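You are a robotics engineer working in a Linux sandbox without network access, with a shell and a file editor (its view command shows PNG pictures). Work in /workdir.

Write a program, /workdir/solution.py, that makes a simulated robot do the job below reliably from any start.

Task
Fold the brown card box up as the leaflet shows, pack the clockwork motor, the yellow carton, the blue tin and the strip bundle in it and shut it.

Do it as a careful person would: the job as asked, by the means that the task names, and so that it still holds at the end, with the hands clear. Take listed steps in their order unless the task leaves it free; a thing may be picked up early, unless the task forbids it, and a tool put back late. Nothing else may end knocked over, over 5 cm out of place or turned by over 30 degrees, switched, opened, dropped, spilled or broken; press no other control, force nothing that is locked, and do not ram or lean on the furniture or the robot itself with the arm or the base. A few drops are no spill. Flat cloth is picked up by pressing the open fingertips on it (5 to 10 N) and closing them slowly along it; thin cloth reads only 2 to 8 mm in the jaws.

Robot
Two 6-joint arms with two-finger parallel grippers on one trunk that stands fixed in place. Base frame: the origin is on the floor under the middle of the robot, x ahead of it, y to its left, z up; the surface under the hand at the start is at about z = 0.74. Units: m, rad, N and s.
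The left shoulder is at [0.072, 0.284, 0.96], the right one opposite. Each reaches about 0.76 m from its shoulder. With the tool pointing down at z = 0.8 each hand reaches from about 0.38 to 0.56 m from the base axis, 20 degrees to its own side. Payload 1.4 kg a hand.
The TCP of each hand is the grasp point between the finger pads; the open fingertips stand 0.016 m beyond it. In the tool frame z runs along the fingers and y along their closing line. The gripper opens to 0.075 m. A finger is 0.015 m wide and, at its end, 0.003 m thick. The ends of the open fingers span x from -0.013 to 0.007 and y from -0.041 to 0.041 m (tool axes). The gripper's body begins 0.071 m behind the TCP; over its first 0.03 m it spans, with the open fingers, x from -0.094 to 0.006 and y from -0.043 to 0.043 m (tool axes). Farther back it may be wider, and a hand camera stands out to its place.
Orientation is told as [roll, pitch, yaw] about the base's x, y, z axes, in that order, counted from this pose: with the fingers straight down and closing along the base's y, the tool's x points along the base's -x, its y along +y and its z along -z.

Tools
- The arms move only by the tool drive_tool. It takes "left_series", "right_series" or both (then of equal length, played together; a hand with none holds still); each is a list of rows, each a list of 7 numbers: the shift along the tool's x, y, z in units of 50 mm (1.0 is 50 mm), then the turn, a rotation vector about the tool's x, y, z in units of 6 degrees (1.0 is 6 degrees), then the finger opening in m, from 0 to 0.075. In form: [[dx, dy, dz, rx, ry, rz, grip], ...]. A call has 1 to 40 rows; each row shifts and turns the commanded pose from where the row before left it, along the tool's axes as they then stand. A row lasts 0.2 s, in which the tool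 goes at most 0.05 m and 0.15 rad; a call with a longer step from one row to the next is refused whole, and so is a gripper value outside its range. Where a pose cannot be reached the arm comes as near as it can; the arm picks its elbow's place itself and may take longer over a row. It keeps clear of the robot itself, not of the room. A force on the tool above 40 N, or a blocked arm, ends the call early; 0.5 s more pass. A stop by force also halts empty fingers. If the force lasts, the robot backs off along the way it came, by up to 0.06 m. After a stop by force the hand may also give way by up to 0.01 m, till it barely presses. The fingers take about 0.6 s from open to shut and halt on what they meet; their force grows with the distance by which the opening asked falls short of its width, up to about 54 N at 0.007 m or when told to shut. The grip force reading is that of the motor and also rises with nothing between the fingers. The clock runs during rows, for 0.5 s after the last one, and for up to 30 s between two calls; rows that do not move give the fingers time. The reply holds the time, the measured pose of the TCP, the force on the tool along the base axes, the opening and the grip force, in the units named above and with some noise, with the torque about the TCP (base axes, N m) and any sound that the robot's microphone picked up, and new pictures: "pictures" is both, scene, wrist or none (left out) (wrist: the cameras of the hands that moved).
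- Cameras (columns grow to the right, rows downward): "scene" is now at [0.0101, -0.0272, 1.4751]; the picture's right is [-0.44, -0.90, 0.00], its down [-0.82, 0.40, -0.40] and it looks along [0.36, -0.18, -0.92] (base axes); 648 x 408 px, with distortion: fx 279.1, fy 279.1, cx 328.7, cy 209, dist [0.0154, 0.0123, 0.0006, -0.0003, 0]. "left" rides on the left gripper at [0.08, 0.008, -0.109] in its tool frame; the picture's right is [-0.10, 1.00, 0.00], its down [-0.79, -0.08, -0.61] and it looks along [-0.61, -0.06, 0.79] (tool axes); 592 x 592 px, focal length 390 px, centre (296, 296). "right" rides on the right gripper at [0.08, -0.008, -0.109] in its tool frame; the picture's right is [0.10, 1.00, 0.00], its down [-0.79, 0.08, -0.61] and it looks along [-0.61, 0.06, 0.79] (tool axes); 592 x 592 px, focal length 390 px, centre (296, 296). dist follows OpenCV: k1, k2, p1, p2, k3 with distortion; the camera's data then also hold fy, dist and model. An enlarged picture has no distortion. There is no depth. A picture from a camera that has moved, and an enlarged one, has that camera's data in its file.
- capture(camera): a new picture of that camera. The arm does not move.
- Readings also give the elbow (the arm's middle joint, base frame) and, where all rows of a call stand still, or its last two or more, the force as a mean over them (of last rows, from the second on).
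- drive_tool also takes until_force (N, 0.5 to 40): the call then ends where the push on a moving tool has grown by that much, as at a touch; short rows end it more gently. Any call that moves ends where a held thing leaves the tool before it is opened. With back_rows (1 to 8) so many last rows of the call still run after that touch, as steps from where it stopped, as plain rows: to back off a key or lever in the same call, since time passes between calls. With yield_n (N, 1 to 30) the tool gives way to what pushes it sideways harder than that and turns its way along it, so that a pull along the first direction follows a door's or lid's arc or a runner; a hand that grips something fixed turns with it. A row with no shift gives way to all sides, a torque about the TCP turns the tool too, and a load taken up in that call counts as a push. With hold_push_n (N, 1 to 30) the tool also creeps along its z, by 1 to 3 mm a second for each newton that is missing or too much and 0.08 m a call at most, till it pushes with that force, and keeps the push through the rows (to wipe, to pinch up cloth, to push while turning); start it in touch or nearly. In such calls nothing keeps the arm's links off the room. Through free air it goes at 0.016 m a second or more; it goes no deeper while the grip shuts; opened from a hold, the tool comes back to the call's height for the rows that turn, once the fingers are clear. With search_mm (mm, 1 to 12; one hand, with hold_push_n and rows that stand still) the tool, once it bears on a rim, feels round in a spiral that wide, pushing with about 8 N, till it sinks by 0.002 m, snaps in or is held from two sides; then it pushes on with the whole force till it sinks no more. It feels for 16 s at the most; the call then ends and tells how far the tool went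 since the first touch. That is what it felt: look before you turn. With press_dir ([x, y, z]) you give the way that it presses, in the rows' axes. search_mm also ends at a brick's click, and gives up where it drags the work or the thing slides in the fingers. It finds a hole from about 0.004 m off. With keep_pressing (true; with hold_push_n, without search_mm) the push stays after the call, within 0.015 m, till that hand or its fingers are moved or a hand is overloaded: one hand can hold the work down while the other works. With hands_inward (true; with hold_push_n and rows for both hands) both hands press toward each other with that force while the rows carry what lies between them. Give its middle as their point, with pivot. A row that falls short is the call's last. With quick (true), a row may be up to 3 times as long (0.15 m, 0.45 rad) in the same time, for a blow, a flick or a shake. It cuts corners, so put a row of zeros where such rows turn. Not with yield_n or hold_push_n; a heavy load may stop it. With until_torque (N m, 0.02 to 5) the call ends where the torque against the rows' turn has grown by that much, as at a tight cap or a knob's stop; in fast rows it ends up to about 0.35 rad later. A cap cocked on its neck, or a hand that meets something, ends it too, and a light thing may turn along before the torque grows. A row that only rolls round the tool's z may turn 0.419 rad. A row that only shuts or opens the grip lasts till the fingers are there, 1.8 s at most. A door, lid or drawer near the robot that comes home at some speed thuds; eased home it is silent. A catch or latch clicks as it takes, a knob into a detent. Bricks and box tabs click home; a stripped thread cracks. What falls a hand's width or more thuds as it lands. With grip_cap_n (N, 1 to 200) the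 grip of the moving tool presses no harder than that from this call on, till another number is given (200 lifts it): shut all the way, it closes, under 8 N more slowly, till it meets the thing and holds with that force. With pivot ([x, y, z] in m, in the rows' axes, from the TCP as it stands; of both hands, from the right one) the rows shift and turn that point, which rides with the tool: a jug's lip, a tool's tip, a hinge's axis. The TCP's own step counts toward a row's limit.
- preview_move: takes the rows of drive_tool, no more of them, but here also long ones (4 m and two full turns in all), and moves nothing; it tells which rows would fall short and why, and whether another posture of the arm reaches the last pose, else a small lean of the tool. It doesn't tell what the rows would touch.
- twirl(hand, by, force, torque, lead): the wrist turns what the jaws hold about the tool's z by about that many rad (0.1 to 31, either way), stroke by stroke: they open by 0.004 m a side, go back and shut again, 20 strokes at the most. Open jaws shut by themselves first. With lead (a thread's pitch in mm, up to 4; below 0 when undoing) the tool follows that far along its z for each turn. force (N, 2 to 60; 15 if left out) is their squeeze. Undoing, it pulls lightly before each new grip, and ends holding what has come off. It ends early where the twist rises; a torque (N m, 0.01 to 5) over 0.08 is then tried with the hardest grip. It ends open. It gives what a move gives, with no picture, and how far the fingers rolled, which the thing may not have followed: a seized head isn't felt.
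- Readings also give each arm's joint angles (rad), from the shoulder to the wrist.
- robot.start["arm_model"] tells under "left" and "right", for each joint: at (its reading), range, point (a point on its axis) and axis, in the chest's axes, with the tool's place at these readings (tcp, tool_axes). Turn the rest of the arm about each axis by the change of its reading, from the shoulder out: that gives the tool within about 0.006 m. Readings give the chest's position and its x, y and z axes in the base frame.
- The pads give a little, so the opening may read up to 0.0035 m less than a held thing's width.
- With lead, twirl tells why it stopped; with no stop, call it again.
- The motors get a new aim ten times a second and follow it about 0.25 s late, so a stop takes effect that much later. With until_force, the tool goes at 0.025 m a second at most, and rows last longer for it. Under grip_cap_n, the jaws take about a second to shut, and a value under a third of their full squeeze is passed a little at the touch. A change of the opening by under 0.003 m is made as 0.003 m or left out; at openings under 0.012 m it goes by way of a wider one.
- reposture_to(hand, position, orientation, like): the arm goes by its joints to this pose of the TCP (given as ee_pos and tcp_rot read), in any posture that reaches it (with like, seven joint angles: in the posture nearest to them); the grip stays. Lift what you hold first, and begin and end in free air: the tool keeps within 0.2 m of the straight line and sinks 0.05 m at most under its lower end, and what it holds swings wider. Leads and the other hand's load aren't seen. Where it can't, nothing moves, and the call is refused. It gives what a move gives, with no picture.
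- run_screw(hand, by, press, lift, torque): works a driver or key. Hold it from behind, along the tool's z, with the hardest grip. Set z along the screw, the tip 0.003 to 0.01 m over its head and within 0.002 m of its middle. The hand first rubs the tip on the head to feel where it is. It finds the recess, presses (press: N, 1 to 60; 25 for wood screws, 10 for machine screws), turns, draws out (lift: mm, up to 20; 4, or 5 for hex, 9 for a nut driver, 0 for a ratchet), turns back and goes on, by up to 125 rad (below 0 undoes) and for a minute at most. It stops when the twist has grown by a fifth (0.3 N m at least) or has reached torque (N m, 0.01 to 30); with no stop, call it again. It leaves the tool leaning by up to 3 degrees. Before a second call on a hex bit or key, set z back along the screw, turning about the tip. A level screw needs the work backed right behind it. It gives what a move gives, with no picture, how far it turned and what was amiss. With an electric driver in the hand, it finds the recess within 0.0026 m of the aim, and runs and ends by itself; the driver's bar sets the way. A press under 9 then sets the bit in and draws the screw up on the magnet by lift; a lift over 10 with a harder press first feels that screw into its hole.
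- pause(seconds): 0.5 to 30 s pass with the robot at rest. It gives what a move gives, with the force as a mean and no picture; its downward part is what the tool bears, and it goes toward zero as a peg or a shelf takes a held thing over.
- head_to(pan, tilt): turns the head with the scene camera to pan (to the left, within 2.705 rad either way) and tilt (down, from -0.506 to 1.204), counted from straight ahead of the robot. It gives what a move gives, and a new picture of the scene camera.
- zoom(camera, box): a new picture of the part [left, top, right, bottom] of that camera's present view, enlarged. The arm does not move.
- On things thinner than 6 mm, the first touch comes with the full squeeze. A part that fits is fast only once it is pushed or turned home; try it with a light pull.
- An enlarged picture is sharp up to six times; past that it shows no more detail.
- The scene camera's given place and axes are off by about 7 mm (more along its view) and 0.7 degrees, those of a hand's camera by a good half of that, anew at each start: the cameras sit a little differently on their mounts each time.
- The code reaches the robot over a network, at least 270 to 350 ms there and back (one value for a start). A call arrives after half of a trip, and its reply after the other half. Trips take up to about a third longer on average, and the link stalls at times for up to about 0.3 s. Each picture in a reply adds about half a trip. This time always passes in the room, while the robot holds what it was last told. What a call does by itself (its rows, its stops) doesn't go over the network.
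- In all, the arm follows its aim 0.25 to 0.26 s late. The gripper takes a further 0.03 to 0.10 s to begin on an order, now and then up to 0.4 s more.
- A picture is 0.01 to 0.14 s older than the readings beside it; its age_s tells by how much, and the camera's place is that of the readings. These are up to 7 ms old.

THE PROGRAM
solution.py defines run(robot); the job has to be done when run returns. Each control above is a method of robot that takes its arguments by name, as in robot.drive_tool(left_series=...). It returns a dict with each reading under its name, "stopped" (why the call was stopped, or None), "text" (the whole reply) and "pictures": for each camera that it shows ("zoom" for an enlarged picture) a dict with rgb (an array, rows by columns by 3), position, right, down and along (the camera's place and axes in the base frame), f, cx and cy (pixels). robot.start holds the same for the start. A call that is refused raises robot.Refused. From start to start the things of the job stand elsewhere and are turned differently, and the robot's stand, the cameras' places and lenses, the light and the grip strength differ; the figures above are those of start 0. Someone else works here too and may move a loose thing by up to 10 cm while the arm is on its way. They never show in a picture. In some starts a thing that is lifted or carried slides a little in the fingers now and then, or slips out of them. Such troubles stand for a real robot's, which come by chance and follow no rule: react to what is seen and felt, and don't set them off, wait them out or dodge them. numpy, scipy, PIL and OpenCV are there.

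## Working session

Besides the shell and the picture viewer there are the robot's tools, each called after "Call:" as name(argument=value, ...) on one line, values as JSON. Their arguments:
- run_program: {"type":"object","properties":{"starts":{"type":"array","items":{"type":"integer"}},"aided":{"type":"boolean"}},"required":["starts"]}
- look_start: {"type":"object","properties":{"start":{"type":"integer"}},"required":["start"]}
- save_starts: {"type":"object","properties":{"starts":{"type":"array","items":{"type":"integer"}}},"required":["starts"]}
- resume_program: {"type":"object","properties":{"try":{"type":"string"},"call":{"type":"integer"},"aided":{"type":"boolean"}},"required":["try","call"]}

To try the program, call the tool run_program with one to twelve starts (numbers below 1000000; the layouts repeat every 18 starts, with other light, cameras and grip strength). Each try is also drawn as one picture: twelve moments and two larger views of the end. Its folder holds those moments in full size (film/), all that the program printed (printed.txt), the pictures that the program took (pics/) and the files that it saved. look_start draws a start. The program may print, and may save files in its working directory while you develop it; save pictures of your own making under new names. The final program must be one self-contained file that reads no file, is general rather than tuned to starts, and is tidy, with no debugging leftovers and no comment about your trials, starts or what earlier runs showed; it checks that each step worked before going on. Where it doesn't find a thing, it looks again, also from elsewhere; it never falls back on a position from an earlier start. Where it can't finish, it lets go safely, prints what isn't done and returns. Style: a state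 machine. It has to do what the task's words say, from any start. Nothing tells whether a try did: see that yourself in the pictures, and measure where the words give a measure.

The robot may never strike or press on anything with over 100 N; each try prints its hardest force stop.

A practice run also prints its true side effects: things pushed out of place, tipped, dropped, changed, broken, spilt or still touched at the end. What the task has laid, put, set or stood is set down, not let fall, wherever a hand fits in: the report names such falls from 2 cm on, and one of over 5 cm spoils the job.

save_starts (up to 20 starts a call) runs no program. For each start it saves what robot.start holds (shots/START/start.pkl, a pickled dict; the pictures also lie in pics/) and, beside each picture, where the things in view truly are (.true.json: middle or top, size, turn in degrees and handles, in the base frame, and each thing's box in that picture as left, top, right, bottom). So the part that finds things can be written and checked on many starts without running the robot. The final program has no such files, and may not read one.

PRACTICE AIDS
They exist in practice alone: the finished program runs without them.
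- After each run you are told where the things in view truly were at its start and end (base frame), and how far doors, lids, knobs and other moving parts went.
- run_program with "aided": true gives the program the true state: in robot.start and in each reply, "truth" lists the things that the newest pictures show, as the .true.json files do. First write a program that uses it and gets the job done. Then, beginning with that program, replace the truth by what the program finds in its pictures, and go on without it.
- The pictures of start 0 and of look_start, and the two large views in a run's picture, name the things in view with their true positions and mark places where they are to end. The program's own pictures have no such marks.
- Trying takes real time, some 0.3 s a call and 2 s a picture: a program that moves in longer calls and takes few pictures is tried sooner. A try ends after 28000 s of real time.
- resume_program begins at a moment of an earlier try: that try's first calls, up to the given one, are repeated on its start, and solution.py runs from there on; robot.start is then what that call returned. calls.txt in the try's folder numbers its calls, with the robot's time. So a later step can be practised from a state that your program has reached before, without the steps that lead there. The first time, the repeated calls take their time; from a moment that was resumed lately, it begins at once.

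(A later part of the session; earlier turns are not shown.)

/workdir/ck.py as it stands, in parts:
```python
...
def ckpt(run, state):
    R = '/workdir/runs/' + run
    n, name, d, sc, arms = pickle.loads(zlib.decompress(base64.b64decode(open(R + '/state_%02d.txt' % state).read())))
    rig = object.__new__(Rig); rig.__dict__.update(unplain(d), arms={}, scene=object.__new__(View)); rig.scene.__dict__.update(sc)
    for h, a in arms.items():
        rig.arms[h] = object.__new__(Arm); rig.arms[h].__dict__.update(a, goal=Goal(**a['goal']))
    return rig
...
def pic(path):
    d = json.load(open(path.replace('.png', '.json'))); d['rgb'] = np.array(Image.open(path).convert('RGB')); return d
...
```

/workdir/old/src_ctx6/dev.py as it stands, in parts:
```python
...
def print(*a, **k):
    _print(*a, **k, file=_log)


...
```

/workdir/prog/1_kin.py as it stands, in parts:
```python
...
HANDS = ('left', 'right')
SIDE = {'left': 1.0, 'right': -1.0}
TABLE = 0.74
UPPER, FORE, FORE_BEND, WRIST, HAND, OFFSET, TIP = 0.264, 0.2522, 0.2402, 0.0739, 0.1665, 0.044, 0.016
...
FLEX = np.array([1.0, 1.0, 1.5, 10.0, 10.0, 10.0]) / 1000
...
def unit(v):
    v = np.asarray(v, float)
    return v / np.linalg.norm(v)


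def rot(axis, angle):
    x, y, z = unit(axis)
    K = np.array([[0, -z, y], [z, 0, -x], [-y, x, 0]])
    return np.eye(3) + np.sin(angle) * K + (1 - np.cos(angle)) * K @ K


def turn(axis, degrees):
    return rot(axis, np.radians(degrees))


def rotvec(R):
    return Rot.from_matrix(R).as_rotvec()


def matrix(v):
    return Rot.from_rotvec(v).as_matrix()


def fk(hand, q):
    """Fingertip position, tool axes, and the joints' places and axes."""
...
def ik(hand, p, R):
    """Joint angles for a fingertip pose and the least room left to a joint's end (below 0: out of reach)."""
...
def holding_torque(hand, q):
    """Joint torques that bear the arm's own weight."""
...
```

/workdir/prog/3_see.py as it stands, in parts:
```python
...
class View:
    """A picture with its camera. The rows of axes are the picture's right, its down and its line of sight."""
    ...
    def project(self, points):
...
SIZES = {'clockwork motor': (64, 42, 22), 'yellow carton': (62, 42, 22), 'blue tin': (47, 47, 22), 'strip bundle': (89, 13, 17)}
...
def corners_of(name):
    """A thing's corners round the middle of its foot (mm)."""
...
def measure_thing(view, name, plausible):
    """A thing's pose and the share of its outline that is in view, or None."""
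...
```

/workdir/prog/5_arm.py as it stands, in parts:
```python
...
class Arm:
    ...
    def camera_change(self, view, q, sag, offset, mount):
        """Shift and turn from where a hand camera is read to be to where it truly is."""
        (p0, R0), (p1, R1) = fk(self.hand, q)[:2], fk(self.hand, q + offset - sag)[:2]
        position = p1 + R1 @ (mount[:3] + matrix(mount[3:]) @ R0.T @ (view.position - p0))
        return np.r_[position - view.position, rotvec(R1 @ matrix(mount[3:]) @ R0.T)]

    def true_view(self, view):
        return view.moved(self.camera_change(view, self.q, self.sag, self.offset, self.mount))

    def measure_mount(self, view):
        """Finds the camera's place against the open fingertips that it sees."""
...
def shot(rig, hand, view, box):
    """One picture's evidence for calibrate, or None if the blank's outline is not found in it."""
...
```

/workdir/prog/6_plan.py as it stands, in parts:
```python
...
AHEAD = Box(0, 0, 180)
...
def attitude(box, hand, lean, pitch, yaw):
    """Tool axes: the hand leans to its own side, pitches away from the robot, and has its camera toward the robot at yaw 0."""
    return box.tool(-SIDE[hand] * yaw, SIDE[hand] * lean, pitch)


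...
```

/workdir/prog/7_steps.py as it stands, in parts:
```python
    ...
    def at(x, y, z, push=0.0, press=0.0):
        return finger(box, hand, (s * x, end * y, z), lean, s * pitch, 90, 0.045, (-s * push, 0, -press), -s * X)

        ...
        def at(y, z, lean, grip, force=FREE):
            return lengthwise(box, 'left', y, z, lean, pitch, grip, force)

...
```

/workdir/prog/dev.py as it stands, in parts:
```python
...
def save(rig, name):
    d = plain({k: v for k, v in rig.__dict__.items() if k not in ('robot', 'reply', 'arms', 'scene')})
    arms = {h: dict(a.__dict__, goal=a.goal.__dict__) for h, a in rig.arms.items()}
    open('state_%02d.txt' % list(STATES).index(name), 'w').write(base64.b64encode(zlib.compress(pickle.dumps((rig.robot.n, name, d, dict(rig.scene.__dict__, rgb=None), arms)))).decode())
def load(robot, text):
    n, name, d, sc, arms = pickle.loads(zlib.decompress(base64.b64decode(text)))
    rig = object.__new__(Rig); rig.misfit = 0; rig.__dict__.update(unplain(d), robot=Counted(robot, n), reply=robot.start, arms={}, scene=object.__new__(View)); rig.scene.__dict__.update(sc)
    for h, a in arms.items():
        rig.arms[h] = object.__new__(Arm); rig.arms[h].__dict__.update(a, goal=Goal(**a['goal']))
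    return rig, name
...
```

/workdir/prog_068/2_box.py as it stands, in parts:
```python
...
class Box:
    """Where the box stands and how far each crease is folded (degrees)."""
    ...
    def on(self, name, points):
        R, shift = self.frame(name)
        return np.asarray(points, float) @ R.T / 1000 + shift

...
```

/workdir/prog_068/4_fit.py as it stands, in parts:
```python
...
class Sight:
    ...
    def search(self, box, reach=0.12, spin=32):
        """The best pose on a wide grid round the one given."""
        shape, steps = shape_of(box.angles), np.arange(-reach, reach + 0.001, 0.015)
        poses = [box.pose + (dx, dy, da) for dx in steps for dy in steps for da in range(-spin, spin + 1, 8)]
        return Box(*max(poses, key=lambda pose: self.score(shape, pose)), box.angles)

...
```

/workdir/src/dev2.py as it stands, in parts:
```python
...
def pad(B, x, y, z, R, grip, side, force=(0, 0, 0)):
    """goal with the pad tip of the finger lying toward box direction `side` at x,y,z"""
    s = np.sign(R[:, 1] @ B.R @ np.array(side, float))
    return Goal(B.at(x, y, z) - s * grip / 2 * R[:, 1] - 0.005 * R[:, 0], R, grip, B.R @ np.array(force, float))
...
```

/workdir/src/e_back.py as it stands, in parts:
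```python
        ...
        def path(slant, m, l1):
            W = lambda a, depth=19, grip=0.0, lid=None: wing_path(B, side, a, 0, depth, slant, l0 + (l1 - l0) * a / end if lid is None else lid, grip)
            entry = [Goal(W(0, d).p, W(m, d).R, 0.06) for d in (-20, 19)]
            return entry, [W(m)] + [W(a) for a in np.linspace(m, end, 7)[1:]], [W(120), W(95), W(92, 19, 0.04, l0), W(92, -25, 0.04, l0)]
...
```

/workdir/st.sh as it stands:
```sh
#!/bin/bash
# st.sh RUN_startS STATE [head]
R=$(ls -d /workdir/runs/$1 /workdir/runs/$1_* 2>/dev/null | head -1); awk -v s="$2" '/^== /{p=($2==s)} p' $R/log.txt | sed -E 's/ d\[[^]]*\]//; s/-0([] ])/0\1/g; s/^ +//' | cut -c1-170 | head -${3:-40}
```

```bash
cd /workdir && cat > t4.py <<'EOF'
"""hand pictures of things, offline"""
from ck import *
import re as _re
def hand_views(run):
    R = '/workdir/runs/' + run
    log = open(R + '/log.txt').read().split('\n')
    caps = [int(l.split(':')[-1].split()[0]) for l in open(R + '/calls.txt') if 'capture' in l]
    files = sorted(glob.glob(R + '/pics/*_left.png') + glob.glob(R + '/pics/*_right.png'))
    files = [f for f in files if int(os.path.basename(f)[:3]) > 150]
    state, items = 0, []
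    for i, l in enumerate(log):
        m = _re.match(r'== (\d+)', l)
        if m: state = int(m[1])
        m = _re.search(r'pack (left|right) \[(.*?)\] (None|\(\[(.*?)\], (.*?)\)) (\(.*?\))', l)
        if m: items.append((state, m[1], np.array(m[2].split(), float), m[4] and np.r_[np.array(m[4].split(','), float)[:2], float(m[5])], eval(m[6])))
    if len(items) != len(files): print(run, 'mismatch', len(items), len(files)); return
    for (state, hand, head, true, hold), f in zip(items, files):
        rig = ckpt(run, state); arm = rig.arms[hand]; name = list(SIZES)[state - 18]
        view = View(pic(f), rig.gain[hand]); s = SIDE[hand]
        A = matrix(rotvec(np.array([(-0.10 * s, 1.0, 0), (-0.79, -0.08 * s, -0.61), (-0.61, -0.06 * s, 0.79)])))
        Rt = view.axes.T @ A; p = view.position - Rt @ [0.08, 0.008 * s, -0.109 - TIP]
        arm.q = ik(hand, p, Rt)[0]; arm.sag = FLEX * holding_torque(hand, arm.q)
        if true is not None:
            a, c = rig.gauge; true = np.r_[c[:2] + turn(Z, c[2] - a[2])[:2, :2] @ (true[:2] - a[:2]), true[2] + c[2] - a[2]]
        yield f, rig, arm, name, arm.true_view(view), head / [1000, 1000, 1], true, hold
if __name__ == '__main__':
    tiles = []
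    for run in sys.argv[1:]:
        for f, rig, arm, name, view, head, true, hold in hand_views(run):
            found = measure_thing(view, name, lambda s: np.linalg.norm(s[:2] - head[:2]) < 0.15)
            if not found or true is None: print(run, name, 'none'); continue
            d = np.array(found[0].origin[:2] - view.position[:2]); dep = np.degrees(np.arctan2(view.position[2] - TABLE - .011, np.linalg.norm(d))); d = unit(d); M = np.array([d, (-d[1], d[0])])
            print(run[4:], name.split()[1][:5], hold[1], 'dep%.0f' % dep, 'hand', (M @ (found[0].pose[:2] - true[:2]) * 1000).round(), 'prev', (M @ (head[:2] - true[:2]) * 1000).round(), 'share %.2f' % found[1], 'bias %.1f' % (arm.bias[2] * 1000))
            im = np.clip(view.rgb, 0, 255).astype(np.uint8).copy()
            for pose, col in ((found[0].pose, (255, 255, 255)), (true, (255, 0, 255))):
                cv2.polylines(im, [cv2.convexHull(np.round(view.project(Box(*pose).on('base', corners_of(name))) - .5).astype(np.int32))], True, col, 1)
            c = view.project(found[0].at(0, 0, 11)).astype(int); im = np.pad(im, ((120, 120), (120, 120), (0, 0)))
            tiles.append(im[c[1]:c[1] + 240, c[0] + 30:c[0] + 210])
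    tiles += [tiles[0] * 0] * (-len(tiles) % 8)
    Image.fromarray(np.vstack([np.hstack(tiles[i:i + 8]) for i in range(0, len(tiles), 8)])).save('pics/a.png')
EOF
python3 t4.py 077_start29 077_start39 077_start30 077_start19 077_start32 077_start45
```

```text
start29 motor -32 dep41 hand [ 19. -31.] prev [ 0. -4.] share 1.01 bias 10.0
start29 motor -32 dep45 hand [ 12. -39.] prev [ 14. -34.] share 1.01 bias 10.0
start29 carto 0 dep66 hand [3. 4.] prev [ 2. -0.] share 0.95 bias 0.1
start29 tin -24 dep48 hand [ 7. -2.] prev [5. 0.] share 0.83 bias 0.1
start29 bundl 0 dep66 hand [  2. -17.] prev [ 0. -3.] share 0.99 bias 10.0
start39 motor -24 dep52 hand [-17.  -9.] prev [-1. -2.] share 0.87 bias -1.8
start39 motor -16 dep55 hand [-17.  -8.] prev [-18.  -8.] share 0.89 bias -1.8
start39 carto -40 dep44 hand [-23.  -8.] prev [ 3. -1.] share 0.58 bias -3.3
start39 carto -40 dep35 hand [-15.  -4.] prev [-23.  -6.] share 0.80 bias -3.3
start39 tin 0 dep67 hand [4. 6.] prev [ 1. -3.] share 0.92 bias -3.3
start39 bundl -8 dep61 hand [-7. 13.] prev [-1.  2.] share 0.87 bias -1.8
start30 motor -32 dep44 hand [-4. -3.] prev [-4. -2.] share 0.96 bias 1.7
start30 motor -40 dep40 hand [-7. -2.] prev [-4. -2.] share 0.87 bias 1.7
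start30 motor -40 dep40 hand [-7. -1.] prev [-4. -2.] share 0.86 bias 1.7
start30 carto -8 dep61 hand [1. 2.] prev [2. 3.] share 0.95 bias 0.8
start30 tin 0 dep66 hand [2. 2.] prev [-0. -5.] share 0.93 bias 0.8
start30 bundl -24 dep49 hand [-3. -3.] prev [-2. -3.] share 0.94 bias 1.7
start19 motor -8 dep62 hand [-5.  9.] prev [-1.  3.] share 0.91 bias -0.6
start19 motor -8 dep61 hand [-5. 10.] prev [-0.  4.] share 0.91 bias -0.6
start19 motor -8 dep61 hand [-4. 10.] prev [-0.  4.] share 0.91 bias -0.6
start19 motor -32 dep46 hand [-13.   7.] prev [-4.  0.] share 0.85 bias -0.6
start19 carto -8 dep61 hand [3. 2.] prev [ 3. -4.] share 0.96 bias 0.7
start19 tin -8 dep61 hand [1. 1.] prev [4. 3.] share 0.90 bias 0.7
start19 bundl 0 dep67 hand [-3. -2.] prev [-2.  0.] share 0.92 bias -0.6
start32 motor 24 dep74 hand [-0. -4.] prev [-1.  2.] share 0.93 bias -1.6
start32 carto -24 dep48 hand [ 2. -2.] prev [-0. -1.] share 0.91 bias 0.9
start32 tin 0 dep66 hand [ 1. -0.] prev [ 1. -1.] share 0.95 bias 0.9
start32 bundl 0 dep65 hand [-4. -3.] prev [3. 0.] share 0.92 bias -1.6
start45 motor 0 dep66 hand [-0.  3.] prev [-0. -0.] share 0.99 bias 2.4
start45 carto 0 dep67 hand [4. 0.] prev [ 1. -1.] share 0.97 bias -1.0
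start45 tin 0 dep53 hand [81. 46.] prev [1. 1.] share 0.69 bias -1.0
start45 tin 0 dep69 hand [1. 1.] prev [9. 5.] share 0.97 bias -1.0
start45 bundl 8 dep69 hand [ 5. -4.] prev [-1.  1.] share 0.96 bias 2.4
```

View /workdir/pics/a.png

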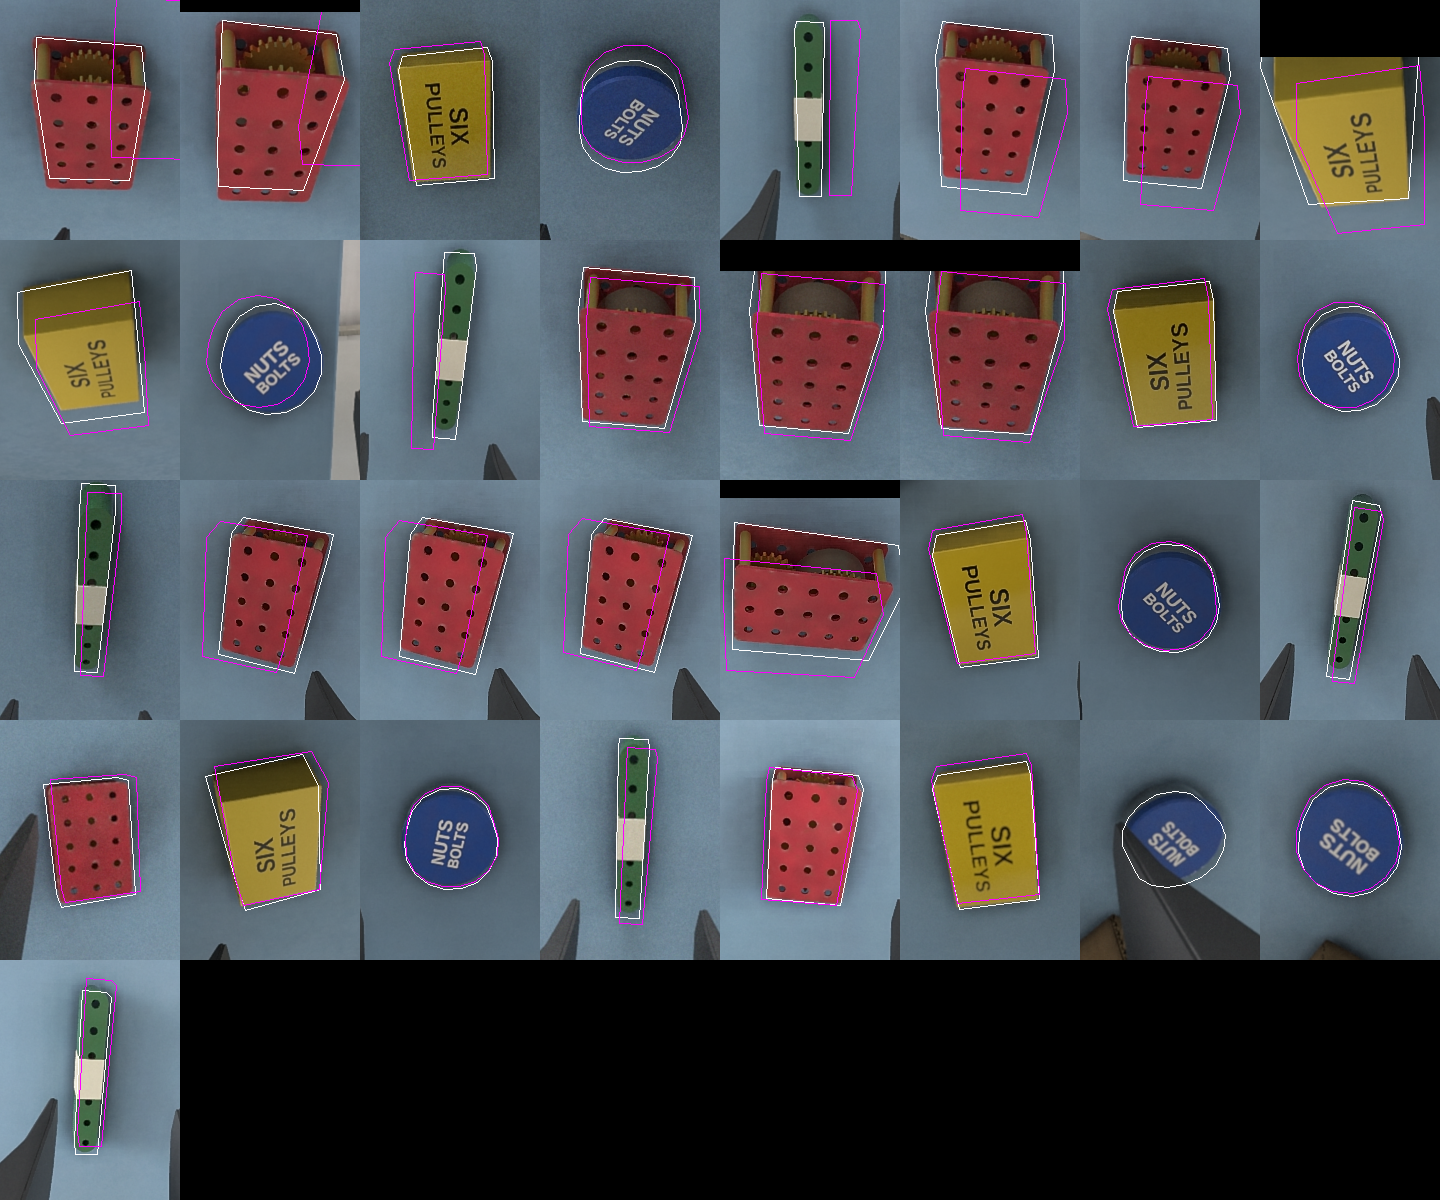

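```bash
cd /workdir && for r in runs/077_*; do echo -n "$(basename $r | cut -c10-) "; grep -h "  cal " $r/log.txt | sed 's/array//g; s/  */ /g' | tail -1 | tr '\n' ' '; grep -h "bias" $r/log.txt | awk '{printf "%s%s ", substr($2,1,1), $3}'; echo; done; ./st.sh 077_start29 0 60 | cut -c1-130
```

```text
19  cal hllllllrrrrrr [1.3 0.8 0.4] [(([-0.1, -0.7, -0.3, -0. , -0.2, -0.1]), ([-0.6, 1.8, -0.8])), (([ 0.3, -0.4, -0.3, -0.3, 0.4, -0.8]), ([-1.5, -1.5, -4.6]))] l0.4 l0.7 r-0.6 
29  cal hllllllrrrrrr [14.8 7.3 1.8] [(([-1.2, -0.3, -1.1, -0.8, 0.1, -0.2]), ([ 1.5, -1.8, 1.2])), (([-0.7, -1.8, -1.6, -1.9, -0.5, 2.1]), ([-0.7, -9.1, 5.2]))] l0.1 r10.0 
30  cal hllllllrrrrrr [0.1 0.2 0.3] [(([-0.2, -0.6, -0.7, 0.8, 0.7, 0.8]), ([-2.7, -0.4, 3.2])), (([-0.5, -1. , -0.1, -0. , -1. , 0.3]), ([ 1.5, -2.2, -0.6]))] l0.8 r1.7 
32  cal hllllllrrrrrr [-0.5 2.4 0.3] [(([ 0.3, -0.7, -0.3, 0.1, 0.9, -0.4]), ([ 3.9, -3.4, -1.8])), (([-0.3, -0.4, -0.3, 0.1, -0.3, 0.9]), ([ 7.3, -2.3, 3.7]))] l0.9 r-1.6 
35  cal hllllllrrrrrr [ 3.1 -0.8 -0. ] [(([-0.2, -0.4, -0.6, -0.6, 0. , 1. ]), ([ 2.5, 2.9, -6.9])), (([ 0.2, -0.3, -0.5, -0.2, 0.6, -0.1]), ([-1.7, -5.9, 11.2]))] r3.1 l-1.0 r-1.9 
36  cal hllllllrrrrrr [ 0. -2.2 -1.1] [(([-0.2, -0.3, -0.1, -0.2, -0.4, 0.8]), ([ 0. , -0.8, -1.4])), (([-0.1, 0.2, -0.1, 0.3, 0.4, 0. ]), ([-5.9, -3. , 5. ]))] r2.0 l-1.5 r-1.0 
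39  cal hllllllrrrrrr [7.1 0.4 0.4] [(([-0.5, -0.3, -0.3, -0. , -0.4, 0.1]), ([-9.4, 0.8, 4.5])), (([-0.3, -0.4, -0.1, -0.4, -0. , 0. ]), ([ 2.3, -0.9, -1.9]))] l-3.3 r-1.8 
41  cal hllllllrrrrrr [2.8 6.5 0.5] [(([ 0.1, -0.5, -0.2, -0.2, 0.4, -1.2]), ([ 3.6, 2.8, -4.9])), (([-0.3, -1. , -0.4, 0.1, -0.8, -0.1]), ([-0.6, 4.5, -0.9]))] r1.9 l0.1 l-0.2 r2.7 
44  cal hllllllrrrrrr [-7.7 0.4 0. ] [(([-0.2, -0.4, -0.3, 2.8, 1.1, 1.1]), ([2. , 4.2, 4.1])), (([-0.2, -0.9, 0.1, 1.3, -0.5, -0.3]), ([ 2.2, -1.3, -3.6]))] r4.6 l1.4 
45  cal hllllllrrrrrr [-4.9 4.9 1.4] [(([-1.3, 0.4, -1.4, 4.3, -0.2, -0.9]), ([-7.5, -1. , 5.7])), (([ 1.4, -1.1, -0.2, -0.2, 0.9, -2.8]), ([ 3.1, -2.3, -4.2]))] r4.2 l-0.7 l-1.0 r2.4 
49  cal hllllllrrrrrr [ 2.6 -5.5 -1.5] [(([ 2.2, -1. , -0.6, -2.3, 2.5, 1.8]), ([-2.4, 0. , -3.2])), (([-2.1, -0.9, 0.3, 1.3, -0.6, -0.1]), ([-2.4, 3.5, -0.5]))] r3.6 l2.2 l2.0 r0.3 
52  cal hllllllrrrrrr [ 0.9 -5.3 -1.2] [(([ 1.1, -0.8, -0.5, -1.5, -0.1, -0.9]), ([0.3, 0.4, 0.3])), (([-2. , -0.5, -0. , 1.4, 0.2, 0.7]), ([1. , 5. , 8.9]))] r3.5 l0.8 r0.0 
== 0 survey call 0 t0
~ 1 l[-331 -332 290]e[-1 0 0]F[0 0 0]o75.0 
s l 1 0 0 -> 1 1 -0
~ 3 r[-328 439 287]e[2 -1 -3]F[0 0 1]o75.0 
s r -2 1 -3 -> -1 0 -1
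~ 7 l[35 -55 68]e[1 -2 2]F[0 0 0]o75.0 | 0 0 0 
~ 9 l[22 -136 122]e[1 0 -3]F[0 0 1]o75.0 | 0 0 0 
~ 11 l[96 -97 147]e[1 -1 -1]F[0 0 0]o75.0 | 0 0 0 
~ 13 l[61 -73 137]e[0 2 0]F[0 0 0]o75.0 | 0 0 0 
~ 15 l[58 -28 126]e[0 0 2]F[0 0 -1]o75.0 | 0 0 0 
~ 17 l[50 29 64]e[-1 -1 1]F[0 0 0]o75.0 | 0 0 0 
~ 19 l[191 -359 290]e[-1 -1 0]F[0 0 0]o75.0 | 0 0 0 
s l 1 1 0 -> 1 1 0
~ 21 r[16 203 68]e[-1 -1 2]F[0 0 -1]o75.0 | 0 0 0 
~ 23 r[-20 276 124]e[1 0 0]F[0 0 0]o75.0 | 0 0 0 
~ 25 r[59 271 149]e[1 1 1]F[0 0 -1]o75.0 | 0 0 0 
~ 27 r[32 237 137]e[0 2 0]F[0 -1 -1]o75.0 | 0 0 0 
~ 29 r[63 193 125]e[0 -1 0]F[0 0 0]o75.0 | 0 0 0 
~ 31 r[44 132 63]e[1 2 0]F[0 0 0]o75.0 | 0 0 0 
~ 33 r[26 397 288]e[0 0 -2]F[0 0 1]o75.0 | 0 0 0 
s r 0 0 -2 -> 0 -1 -2
cal hllllllrrrrrr [14.8  7.3  1.8] [(array([-1.2, -0.3, -1.1, -0.8,  0.1, -0.2]), array([ 1.5, -1.8,  1.2])), (array([-0.7, -1.8, 
look 36 [448. -53. 169.]  m0 | 0 1 0 
```

```bash
cd /workdir && cat > t5.py <<'EOF'
"""re-run the calibration offline"""
from ck import *
import ck
def shots_of(run):
    R = '/workdir/runs/' + run; cache = '/tmp/ck/shots_' + run + '.pkl'
    rig = ckpt(run, 1); true = Box(*rig.gauge[0])
    if os.path.exists(cache): return rig, true, pickle.load(open(cache, 'rb'))
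    out = []
    for f in sorted(glob.glob(R + '/pics/0[0-4]*.png')):
        kind = os.path.basename(f)[4:-4]
        if os.path.basename(f)[:3] == '000' or kind == 'scene': continue
        if kind == 'zoom':
            if out: continue
            view = View(pic(f), rig.gain['scene']); s = shot(rig, None, view, true); m = None
        else:
            arm = rig.arms[kind]; view = View(pic(f), rig.gain[kind]); sg = SIDE[kind]
            A = matrix(rotvec(np.array([(-0.10 * sg, 1.0, 0), (-0.79, -0.08 * sg, -0.61), (-0.61, -0.06 * sg, 0.79)])))
            Rt = view.axes.T @ A; p = view.position - Rt @ [0.08, 0.008 * sg, -0.109 - TIP]
            arm.q = ik(kind, p, Rt)[0]; arm.sag = FLEX * holding_torque(kind, arm.q); arm.opening = 0.075
            m = arm.measure_mount(view); s = shot(rig, kind, view, true)
        if s: view.rgb = None; out.append((s, m))
    pickle.dump(out, open(cache, 'wb')); return rig, true, out
if __name__ == '__main__':
    for run in sys.argv[1:]:
        rig, true, out = shots_of(run); print(run)
        for (hand, view, q, sag, found, w), m in out:
            ch = np.zeros(6) if hand is None else rig.arms[hand].camera_change(view, q, sag, np.zeros(6), np.zeros(6))
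            print('  ', (hand or 'h')[0], 'dp', ((found[:3] - ch[:3]) * 1000).round(1), 'dR', np.degrees(found[3:] - ch[3:]).round(1), 'mount', None if m is None else (m * 1000).round(1))
EOF
python3 t5.py 077_start29 077_start39 077_start44
```

```text
077_start29
   h dp [-6.7  0.5 13.5] dR [ 0.7  0.1 -0.5] mount None
   l dp [-0.3 -0.9  1.4] dR [-1.2 -1.2 -0.6] mount [ 1.6 -2.3  1.3]
   l dp [ 0.4 -2.5  6.6] dR [-0.9 -2.4 -0.8] mount None
   l dp [ 0.4 -2.3  3.5] dR [-1.  -1.8 -1. ] mount None
   l dp [-1.2 -3.8  6.2] dR [-1.  -1.9 -0.9] mount None
   l dp [-1.7 -5.   2.4] dR [-1.1 -1.  -0.5] mount None
   l dp [-1.  -0.7  0.5] dR [-1.3 -1.2 -0.6] mount [ 1.2 -2.3  1.7]
   r dp [-9.9 -4.   3.8] dR [ 2.8 -4.5 -5.4] mount None
   r dp [ -9.1 -11.7   9.3] dR [-0.6 -3.  -4.9] mount None
   r dp [-11.6  -7.4   3.5] dR [ 1.  -3.8 -4.8] mount None
   r dp [-11.4  -2.8   1.6] dR [ 0.2 -2.8 -5. ] mount [-5.4 -8.6 11.5]
   r dp [-9.1  5.   0.6] dR [ 3.5 -4.7 -5.1] mount None
   r dp [-11.7   2.8   0.2] dR [ 3.  -4.4 -5.5] mount [ 3.4 -5.8 -1.9]
077_start39
   h dp [-5.7 -2.   3.8] dR [0.7 0.5 0. ] mount None
   l dp [ 9.  -3.4  0.1] dR [-2.   0.8  0.4] mount [-9.3  0.2  4.7]
   l dp [ 3.5 -5.6  6.2] dR [-2.3  0.2  0.4] mount None
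   l dp [10.5 -1.7  4.5] dR [-2.1  0.3 -0.2] mount None
   l dp [11.7  2.7  7.7] dR [-1.8  0.2  0.1] mount None
   l dp [12.5  0.2  8. ] dR [-1.7  0.6  0.6] mount [-9.2  0.3  5.3]
   l dp [14.7  1.2  5.9] dR [-1.5  0.7  0.9] mount [-9.6  0.4  4.9]
   r dp [-8.1 -1.3  6.7] dR [ 1.1 -4.6 -0.7] mount None
   r dp [-2.9 -7.1 10.6] dR [-1.2 -4.3 -0.5] mount None
   r dp [-7.5 -5.2  6.9] dR [-1.2 -4.6 -0.7] mount None
   r dp [-10.4  -4.4  -0.4] dR [-1.  -4.8 -0.6] mount [ 2.5  0.5 -2.3]
   r dp [-5.6  3.   1.7] dR [ 1.5 -4.4 -0.7] mount None
   r dp [-8.2  3.3  2.7] dR [ 1.4 -4.5 -1. ] mount [ 2.1  0.4 -2.3]
077_start44
   h dp [-1.2 -3.3  1.9] dR [ 0.  0. -0.] mount None
   l dp [8.5 8.5 5.1] dR [2.  0.6 1.6] mount [3.9 3.3 3.1]
   l dp [5.9 5.7 1.2] dR [1.7 2.  1.3] mount None
   l dp [ 5.3  8.4 -0.4] dR [1.5 1.1 1.6] mount None
   l dp [ 2.5  3.4 -0.3] dR [1.5 1.4 1.4] mount [-1.9  4.5  7. ]
   l dp [6.6 5.1 3.5] dR [1.9 0.6 1.8] mount None
   l dp [3.8 7.4 2.1] dR [ 2.  -0.   1.5] mount [3.8 3.4 3.2]
   r dp [ 4.2 -4.4  8.3] dR [-0.4  0.5 -0.2] mount [ 1.7 -0.1 -4.1]
   r dp [ 6.  -1.9  7. ] dR [ 0.4 -0.  -0.2] mount None
   r dp [ 2.6 -4.   4.4] dR [ 0.4  0.4 -0.1] mount None
   r dp [ 1.4 -3.6  6.6] dR [0.9 0.5 0.2] mount None
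   r dp [ 0.9 -4.1  6.4] dR [-0.   0.9 -0.1] mount None
   r dp [ 2.3 -5.4  7.6] dR [-0.6  0.7 -0.2] mount [ 1.8 -0.1 -4.4]
```

```bash
cd /workdir && cat > t6.py <<'EOF'
from t5 import *
for run in sys.argv[1:]:
    rig = ckpt(run, 1)
    print(run[4:], *[(np.degrees(a.offset).round(1), np.degrees(a.mount[3:]).round(1)) for a in rig.arms.values()], np.degrees(rig.scene_change[3:]).round(1), (rig.scene_change[:3] * 1000).round())
EOF
python3 t6.py $(ls runs | grep 077_) | sed 's/array//g; s/  */ /g'
```

```text
start19 (([-0.1, -0.7, -0.3, -0. , -0.2, -0.1]), ([ 0.2, -0.1, 0.1])) (([ 0.3, -0.4, -0.3, -0.3, 0.4, -0.8]), ([ 0.3, -0.1, -0.8])) [ 0. -0.3 -0.2] [6. 0. 5.]
start29 (([-1.2, -0.3, -1.1, -0.8, 0.1, -0.2]), ([-0. , 0.2, 0.1])) (([-0.7, -1.8, -1.6, -1.9, -0.5, 2.1]), ([ 0.2, -0.7, 1.3])) [ 0.3 -0. 1.1] [ 5. 1. 11.]
start30 (([-0.2, -0.6, -0.7, 0.8, 0.7, 0.8]), ([-0.2, 0. , -0.1])) (([-0.5, -1. , -0.1, -0. , -1. , 0.3]), ([ 0.1, -0.4, 0.1])) [ 0.4 0.2 -0.1] [ 2. -2. 1.]
start32 (([ 0.3, -0.7, -0.3, 0.1, 0.9, -0.4]), ([-0.7, 0.3, 0.4])) (([-0.3, -0.4, -0.3, 0.1, -0.3, 0.9]), ([-0.1, -0.1, 0.9])) [-0.2 0.3 0.1] [-2. -6. -1.]
start35 (([-0.2, -0.4, -0.6, -0.6, 0. , 1. ]), ([-0.1, -0.2, -0.9])) (([ 0.2, -0.3, -0.5, -0.2, 0.6, -0.1]), ([ 0.3, 0.2, -0. ])) [ 0.2 -0.2 -0.6] [-5. 3. 20.]
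start36 (([-0.2, -0.3, -0.1, -0.2, -0.4, 0.8]), ([ 0.3, -0.3, -0.7])) (([-0.1, 0.2, -0.1, 0.3, 0.4, 0. ]), ([-0.2, 0.5, 0.1])) [ 0.3 0.3 -0.4] [-2. 1. -3.]
start39 (([-0.5, -0.3, -0.3, -0. , -0.4, 0.1]), ([ 0.5, 0.1, -0.1])) (([-0.3, -0.4, -0.1, -0.4, -0. , 0. ]), ([ 0.1, -0.3, 0. ])) [0.3 0.2 0.1] [-2. 4. -0.]
start41 (([ 0.1, -0.5, -0.2, -0.2, 0.4, -1.2]), ([-0.1, -0.3, 1.1])) (([-0.3, -1. , -0.4, 0.1, -0.8, -0.1]), ([-0.6, -0.7, -0. ])) [ 0.1 -0.1 0.3] [ 7. 0. -4.]
start44 (([-0.2, -0.4, -0.3, 2.8, 1.1, 1.1]), ([ 0.3, -0.1, -0.1])) (([-0.2, -0.9, 0.1, 1.3, -0.5, -0.3]), ([0.2, 0.2, 0.2])) [ 0. 0.1 -0. ] [-9. -3. 2.]
start45 (([-1.3, 0.4, -1.4, 4.3, -0.2, -0.9]), ([-0. , 0.3, -0. ])) (([ 1.4, -1.1, -0.2, -0.2, 0.9, -2.8]), ([ 0.4, -0.8, 0.1])) [0.6 0.5 1.4] [-5. -4. -5.]
start49 (([ 2.2, -1. , -0.6, -2.3, 2.5, 1.8]), ([-0.2, -0. , -0.1])) (([-2.1, -0.9, 0.3, 1.3, -0.6, -0.1]), ([-0.1, -0.5, 0.1])) [-0.1 -0. -1.8] [11. -0. 2.]
start52 (([ 1.1, -0.8, -0.5, -1.5, -0.1, -0.9]), ([ 0.2, -0.1, -0. ])) (([-2. , -0.5, -0. , 1.4, 0.2, 0.7]), ([-0.1, -0.2, 0.4])) [ 0.5 0.2 -1.7] [ 5. -2. -0.]
```

```bash
cd /workdir && cat > t6.py <<'EOF'
from t5 import *
import time
def cal(rig, box, shots, stages):
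    def misfit(x):
        centre, spin = box.origin + [x[0], x[1], 0], rot(Z, x[2])
        parts = [x[3:6] / 0.005, x[6:9] / 0.008]
        for i in range(2):
            parts += [x[9 + 9 * i:15 + 9 * i] / [0.01, 0.01, 0.025, 0.03, 0.03, 0.04], x[15 + 9 * i:18 + 9 * i] / 0.005]
        for hand, view, q, sag, found, weight in shots:
            if hand is None: change = x[3:9]
            else:
                arm, own = rig.arms[hand], x[9 + 9 * HANDS.index(hand):][:9]
                change = arm.camera_change(view, q, sag, own[:6], np.r_[arm.mount[:3], own[6:]])
            position = box.origin + spin.T @ (view.position + change[:3] - centre)
            parts.append(weight @ np.r_[position - view.position - found[:3], rotvec(spin.T @ matrix(change[3:]) @ matrix(found[3:]).T)])
        return np.concatenate(parts)
    x = np.zeros(27)
    for loss, n in stages:
        fit = least_squares(misfit, x, loss=loss, f_scale=2.0, x_scale=0.005, max_nfev=n); x = fit.x
    print('   ', stages, 'nfev', fit.nfev, 'cost %.0f' % fit.cost, 'gauge', (x[:2] * 1000).round(), np.degrees(x[2]).round(1), *[(np.degrees(x[9 + 9 * i:15 + 9 * i]).round(1), np.degrees(x[15 + 9 * i:18 + 9 * i]).round(1)) for i in range(2)], 'rms', np.sqrt((fit.fun[24:].reshape(-1, 6) ** 2).mean(1)).round().astype(int))
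for run in sys.argv[1:]:
    rig, true, out = shots_of(run); print(run)
    for st in ((('soft_l1', 20),), (('linear', 10), ('soft_l1', 30))): cal(rig, true, [s for s, m in out], st)
EOF
python3 t6.py 077_start29 077_start39 077_start44 077_start19 | sed 's/array//g; s/  */ /g'
```

```text
077_start29
 (('soft_l1', 20),) nfev 20 cost 61 gauge [18. 13.] 1.7 (([-2.2, -0.1, -1.4, -0.5, -0.2, -1.3]), ([0.1, 0.1, 0. ])) (([ 0.5, -0.7, -2.1, -2. , -0.4, 4.5]), ([ 0.2, -0.2, -0.2])) rms [0 1 1 1 1 1 1 1 2 1 1 2 2]
 (('linear', 10), ('soft_l1', 30)) nfev 4 cost 61 gauge [18. 13.] 1.7 (([-2.2, -0.1, -1.4, -0.5, -0.2, -1.3]), ([0.1, 0.1, 0. ])) (([ 0.5, -0.7, -2.1, -2. , -0.4, 4.5]), ([ 0.2, -0.2, -0.2])) rms [0 1 1 1 1 1 1 1 2 1 1 2 2]
077_start39
 (('soft_l1', 20),) nfev 20 cost 337 gauge [6. 0.] 0.4 (([-0.5, -0.2, -0.2, -0. , -0.3, 0.1]), ([ 0.4, 0.1, -0.1])) (([-0.3, -0.4, -0.1, -0.3, -0. , 0. ]), ([ 0.1, -0.3, 0. ])) rms [3 4 6 4 3 2 2 5 7 6 6 6 6]
 (('linear', 10), ('soft_l1', 30)) nfev 4 cost 36 gauge [11. 8.] 1.4 (([-2.3, -0.4, -1. , 0.6, -1.9, -0.1]), ([ 0. , -0.2, -0.1])) (([ 0.8, -1.2, -0.5, -2.9, -0. , 0.1]), ([-0. , -0.1, 0. ])) rms [0 0 1 1 1 0 1 1 1 0 1 1 1]
077_start44
 (('soft_l1', 20),) nfev 20 cost 207 gauge [-3. -0.] -0.1 (([-0.4, -0. , 0.2, 0.6, 0.4, 0.1]), ([-0.2, 0.3, -0.2])) (([-0.2, -0.1, -0. , 0.3, -0.1, -0. ]), ([-0.2, 0.1, 0. ])) rms [2 5 6 3 3 3 4 2 3 1 2 2 2]
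 (('linear', 10), ('soft_l1', 30)) nfev 4 cost 30 gauge [-8. 0.] 0.0 (([-0.2, -0.5, -0.3, 2.8, 1.1, 1.1]), ([ 0.3, -0.1, -0.1])) (([-0.2, -0.9, 0. , 1.3, -0.5, -0.3]), ([0.1, 0.3, 0.2])) rms [0 1 1 1 1 1 1 1 1 1 1 0 1]
077_start19
 (('soft_l1', 20),) nfev 20 cost 22 gauge [5. 5.] 1.3 (([-0.7, -0.7, -0.7, -0. , -0.3, 0.3]), ([0.2, 0. , 0.1])) (([ 0.7, -0.8, -0.6, -2.1, 0.2, -2.9]), ([ 0.2, 0.2, -0.5])) rms [0 0 1 1 1 0 0 0 1 1 0 0 1]
 (('linear', 10), ('soft_l1', 30)) nfev 4 cost 22 gauge [5. 5.] 1.4 (([-0.7, -0.7, -0.7, -0. , -0.3, 0.3]), ([0.2, 0. , 0.1])) (([ 0.7, -0.8, -0.7, -2.1, 0.2, -3.2]), ([ 0.2, 0.2, -0.2])) rms [0 0 1 1 1 0 0 0 1 1 0 1 1]
```

```bash
cd /workdir && cat > t6.py <<'EOF'
from t5 import *
from multiprocessing import Pool
def one(run):
    rig, true, out = shots_of(run); res = []
    for hand in HANDS:
        arm = rig.arms[hand]; S = [s for s, m in out if s[0] == hand]; M = [m for s, m in out if s[0] == hand and m is not None]
        if not M: continue
        mt = np.median(M, 0)
        def misfit(x):
            parts = [x[:6] / 0.06, x[6:9] / 0.006, x[9:12] / 0.0015]
            for _, view, q, sag, found, weight in S:
                ch = arm.camera_change(view, q, sag, x[:6], np.r_[mt + x[9:12], x[6:9]])
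                parts.append(weight @ np.r_[ch[:3] - found[:3], rotvec(matrix(ch[3:]) @ matrix(found[3:]).T)])
            return np.concatenate(parts)
        fit = least_squares(misfit, np.zeros(12), x_scale=0.005); x = fit.x
        q0 = np.array([ik(hand, np.array([0.4, 0.1 * SIDE[hand], 0.78]), attitude(AHEAD, hand, 0, 10, 0))[0]])[0]
        res.append((run, hand, x, fit.cost, (fk(hand, q0 + x[:6])[0] - fk(hand, q0)[0]) * 1000, np.array(M)))
    return res
if __name__ == '__main__':
    R = sum(Pool(8).map(one, sys.argv[1:]), []); pickle.dump(R, open('/tmp/ck/cal.pkl', 'wb'))
    np.set_printoptions(precision=1)
    for run, hand, x, c, dp, M in R: print(run[9:], hand[0], np.degrees(x[:6]), 'dp', dp.round(), 'c%.0f' % c, 'M', len(M), (np.ptp(M, axis=0) * 1000).max().round())
    A = np.array([np.degrees(r[2][:6]) for r in R]); print(A.mean(0), A.std(0)); print(np.corrcoef(A.T)); D = np.array([r[4] for r in R]); print(D.mean(0), D.std(0))
    A = np.array([np.degrees(r[2][6:9]) for r in R]); print(A.mean(0), A.std(0)); A = np.array([np.median(r[5], 0) * 1000 for r in R]); print(A.mean(0), A.std(0))
EOF
OMP_NUM_THREADS=1 python3 t6.py $(ls runs | grep '07[37]_') | sed 's/  */ /g'
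```

```text
18 l [-0.2 -1.2 1.1 -1.3 -0.5 3.3] dp [ 2. -4. 4.] c26 M 3 0.0
18 r [ 0.7 0.7 -2.4 3.1 1.2 -0.5] dp [-1. 1. 4.] c57 M 3 14.0
20 l [ 0.2 0.8 -2.8 3.1 3. 0.8] dp [6. 5. 5.] c19 M 3 1.0
20 r [ 0.3 0.2 -1.9 2.3 0.4 -1.7] dp [1. 0. 6.] c25 M 2 0.0
21 l [-1.1 -0.7 -0.4 0.6 -2.1 -0.5] dp [ 3. -0. 7.] c9 M 3 3.0
21 r [-0.3 -2.7 3. -4.8 -0.2 0.6] dp [9. 4. 7.] c75 M 2 0.0
22 l [-0. -1.4 0.4 -1.2 0.1 -1.8] dp [ 6. -2. 8.] c14 M 2 0.0
22 r [-0.2 -1.6 0.9 -1.3 -0.9 -0.4] dp [3. 3. 7.] c16 M 4 12.0
24 l [ 0.7 -0.8 0. -1.6 1.2 -2.4] dp [ 8. -4. 5.] c9 M 3 1.0
24 r [-0.9 -0.2 -1. 1.4 -1.2 1.6] dp [ 2. -0. 6.] c22 M 2 0.0
25 l [ 0.4 -1.3 0.2 -0.7 0.9 -1.9] dp [ 5. -1. 8.] c14 M 3 11.0
25 r [-0.1 -0.2 -1.2 0.8 -0.5 -3.3] dp [4. 1. 6.] c10 M 2 0.0
26 l [-0.7 0.8 -2.6 3.8 1.1 0.4] dp [2. 8. 4.] c34 M 4 7.0
26 r [-0.4 -0.1 -1.4 2. -0.7 -1. ] dp [ 1. -1. 6.] c49 M 3 12.0
27 l [-1.2 1.7 -3.6 5.1 -0.1 -2.9] dp [ 0. 11. 3.] c31 M 4 6.0
27 r [ 0.8 -1.2 -0. -0.3 0.9 -2.2] dp [3. 3. 8.] c25 M 3 0.0
28 l [-0.8 2.3 -5.2 4.9 0.2 -0.8] dp [8. 3. 4.] c183 M 2 0.0
28 r [ 0.3 -0.7 -0.9 1.8 0.6 -5.1] dp [ 0. -4. 8.] c38 M 3 1.0
31 l [ 2.2 -2. 1.4 -3.4 3. 3.1] dp [ 7. -13. 8.] c33 M 2 0.0
31 r [-0.9 -0.6 -0.7 1.9 -0.4 0.3] dp [ 1. -5. 6.] c39 M 3 15.0
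33 l [-0.1 -0.6 -1.2 1. -0.2 -2.6] dp [ 5. -0. 8.] c10 M 2 0.0
33 r [-0.7 0.8 -2.9 3.7 0.7 0.5] dp [ 3. -6. 5.] c34 M 3 1.0
34 l [ 0.9 -1.2 0.9 -2.5 0. 0.5] dp [ 5. -11. 5.] c24 M 5 3.0
34 r [-0.8 -0.1 -0.6 1.5 0.1 0.8] dp [ 1. -6. 3.] c26 M 3 4.0
19 l [-0.1 -0.8 -0.5 0.1 -0.2 -0.5] dp [ 5. -3. 8.] c7 M 3 0.0
19 r [ 0.1 -3.5 3.5 -3.6 0.2 -2.5] dp [ 3. -0. 10.] c42 M 2 0.0
29 l [ 0.2 -1.2 0.3 -1. -0.1 -0.6] dp [ 5. -4. 7.] c17 M 2 0.0
29 r [-0.8 -3.2 2.9 -4.4 -0.5 4.8] dp [11. 6. 11.] c125 M 2 13.0
30 l [-0.2 -0.5 -1. 1.1 0.7 0.6] dp [5. 1. 7.] c9 M 4 12.0
30 r [-0.6 -1.3 0.5 -0.3 -1. 0.5] dp [2. 1. 7.] c6 M 2 0.0
32 l [ 0.8 -0.7 -0.8 0.5 2.1 -0.7] dp [ 5. -1. 8.] c15 M 1 0.0
32 r [-0.4 -0.4 -0.9 0.8 -0.1 2.2] dp [5. 2. 6.] c31 M 3 0.0
35 l [ 0.3 -1.1 0.2 -0.9 0.4 2.4] dp [ 5. -5. 6.] c15 M 3 6.0
35 r [ 0.5 -0.9 -0.1 0.3 1. 0.1] dp [2. 1. 6.] c18 M 2 0.0
36 l [-0. -1. 0.8 -1.1 -0.4 3. ] dp [ 2. -5. 3.] c25 M 4 2.0
36 r [ 0.8 0.6 -2.1 3. 1.2 -0.2] dp [-1. 1. 4.] c57 M 4 4.0
39 l [-1. -0.8 -0.2 0.3 -2. -0.1] dp [ 3. -1. 6.] c7 M 3 1.0
39 r [-0.3 -2.8 3.1 -4.9 -0.2 0.5] dp [9. 4. 7.] c78 M 2 0.0
41 l [ 0.7 -1.4 0.8 -1.8 0.1 -4. ] dp [ 4. -5. 7.] c27 M 2 1.0
41 r [-1. -1.1 0.5 -1.2 -2.5 -0.1] dp [4. 4. 6.] c18 M 3 18.0
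44 l [-0.8 0.7 -2.4 3.7 1.1 0.5] dp [2. 9. 5.] c24 M 3 6.0
44 r [-0.3 -0.1 -1.3 1.9 -0.5 -0.4] dp [ 1. -1. 6.] c40 M 2 0.0
45 l [-1.1 2.5 -4.4 5.2 -0.3 -2.1] dp [2. 8. 0.] c84 M 2 0.0
45 r [ 0.8 -1.2 0. -0.4 0.8 -2. ] dp [3. 3. 8.] c27 M 3 1.0
49 l [ 2. -2. 1.4 -3.4 2.8 3.1] dp [ 8. -13. 8.] c36 M 3 0.0
49 r [-0.9 -0.4 -0.7 1.9 -0.5 -0.4] dp [ 0. -6. 6.] c39 M 4 5.0
52 l [ 0.8 -1.4 0.9 -2.5 -0.1 0. ] dp [ 5. -10. 6.] c18 M 4 3.0
52 r [-0.7 -0.1 -0.7 1.6 0.2 1. ] dp [ 1. -5. 3.] c25 M 3 5.0
[-0.1 -0.7 -0.4 0.3 0.2 -0.2] [0.8 1.2 1.8 2.5 1.1 2. ]
[[ 1. -0.4 0.3 -0.4 0.7 0. ]
 [-0.4 1. -1. 0.9 0.1 -0.2]
 [ 0.3 -1. 1. -1. -0.1 0.3]
 [-0.4 0.9 -1. 1. 0. -0.3]
 [ 0.7 0.1 -0.1 0. 1. 0.1]
 [ 0. -0.2 0.3 -0.3 0.1 1. ]]
[ 3.7 -0.7 6.1] [2.7 5.3 1.9]
[ 0. -0. 0.] [0.3 0.3 0.1]
[-0.2 0.3 1. ] [3.8 2.8 4. ]
```

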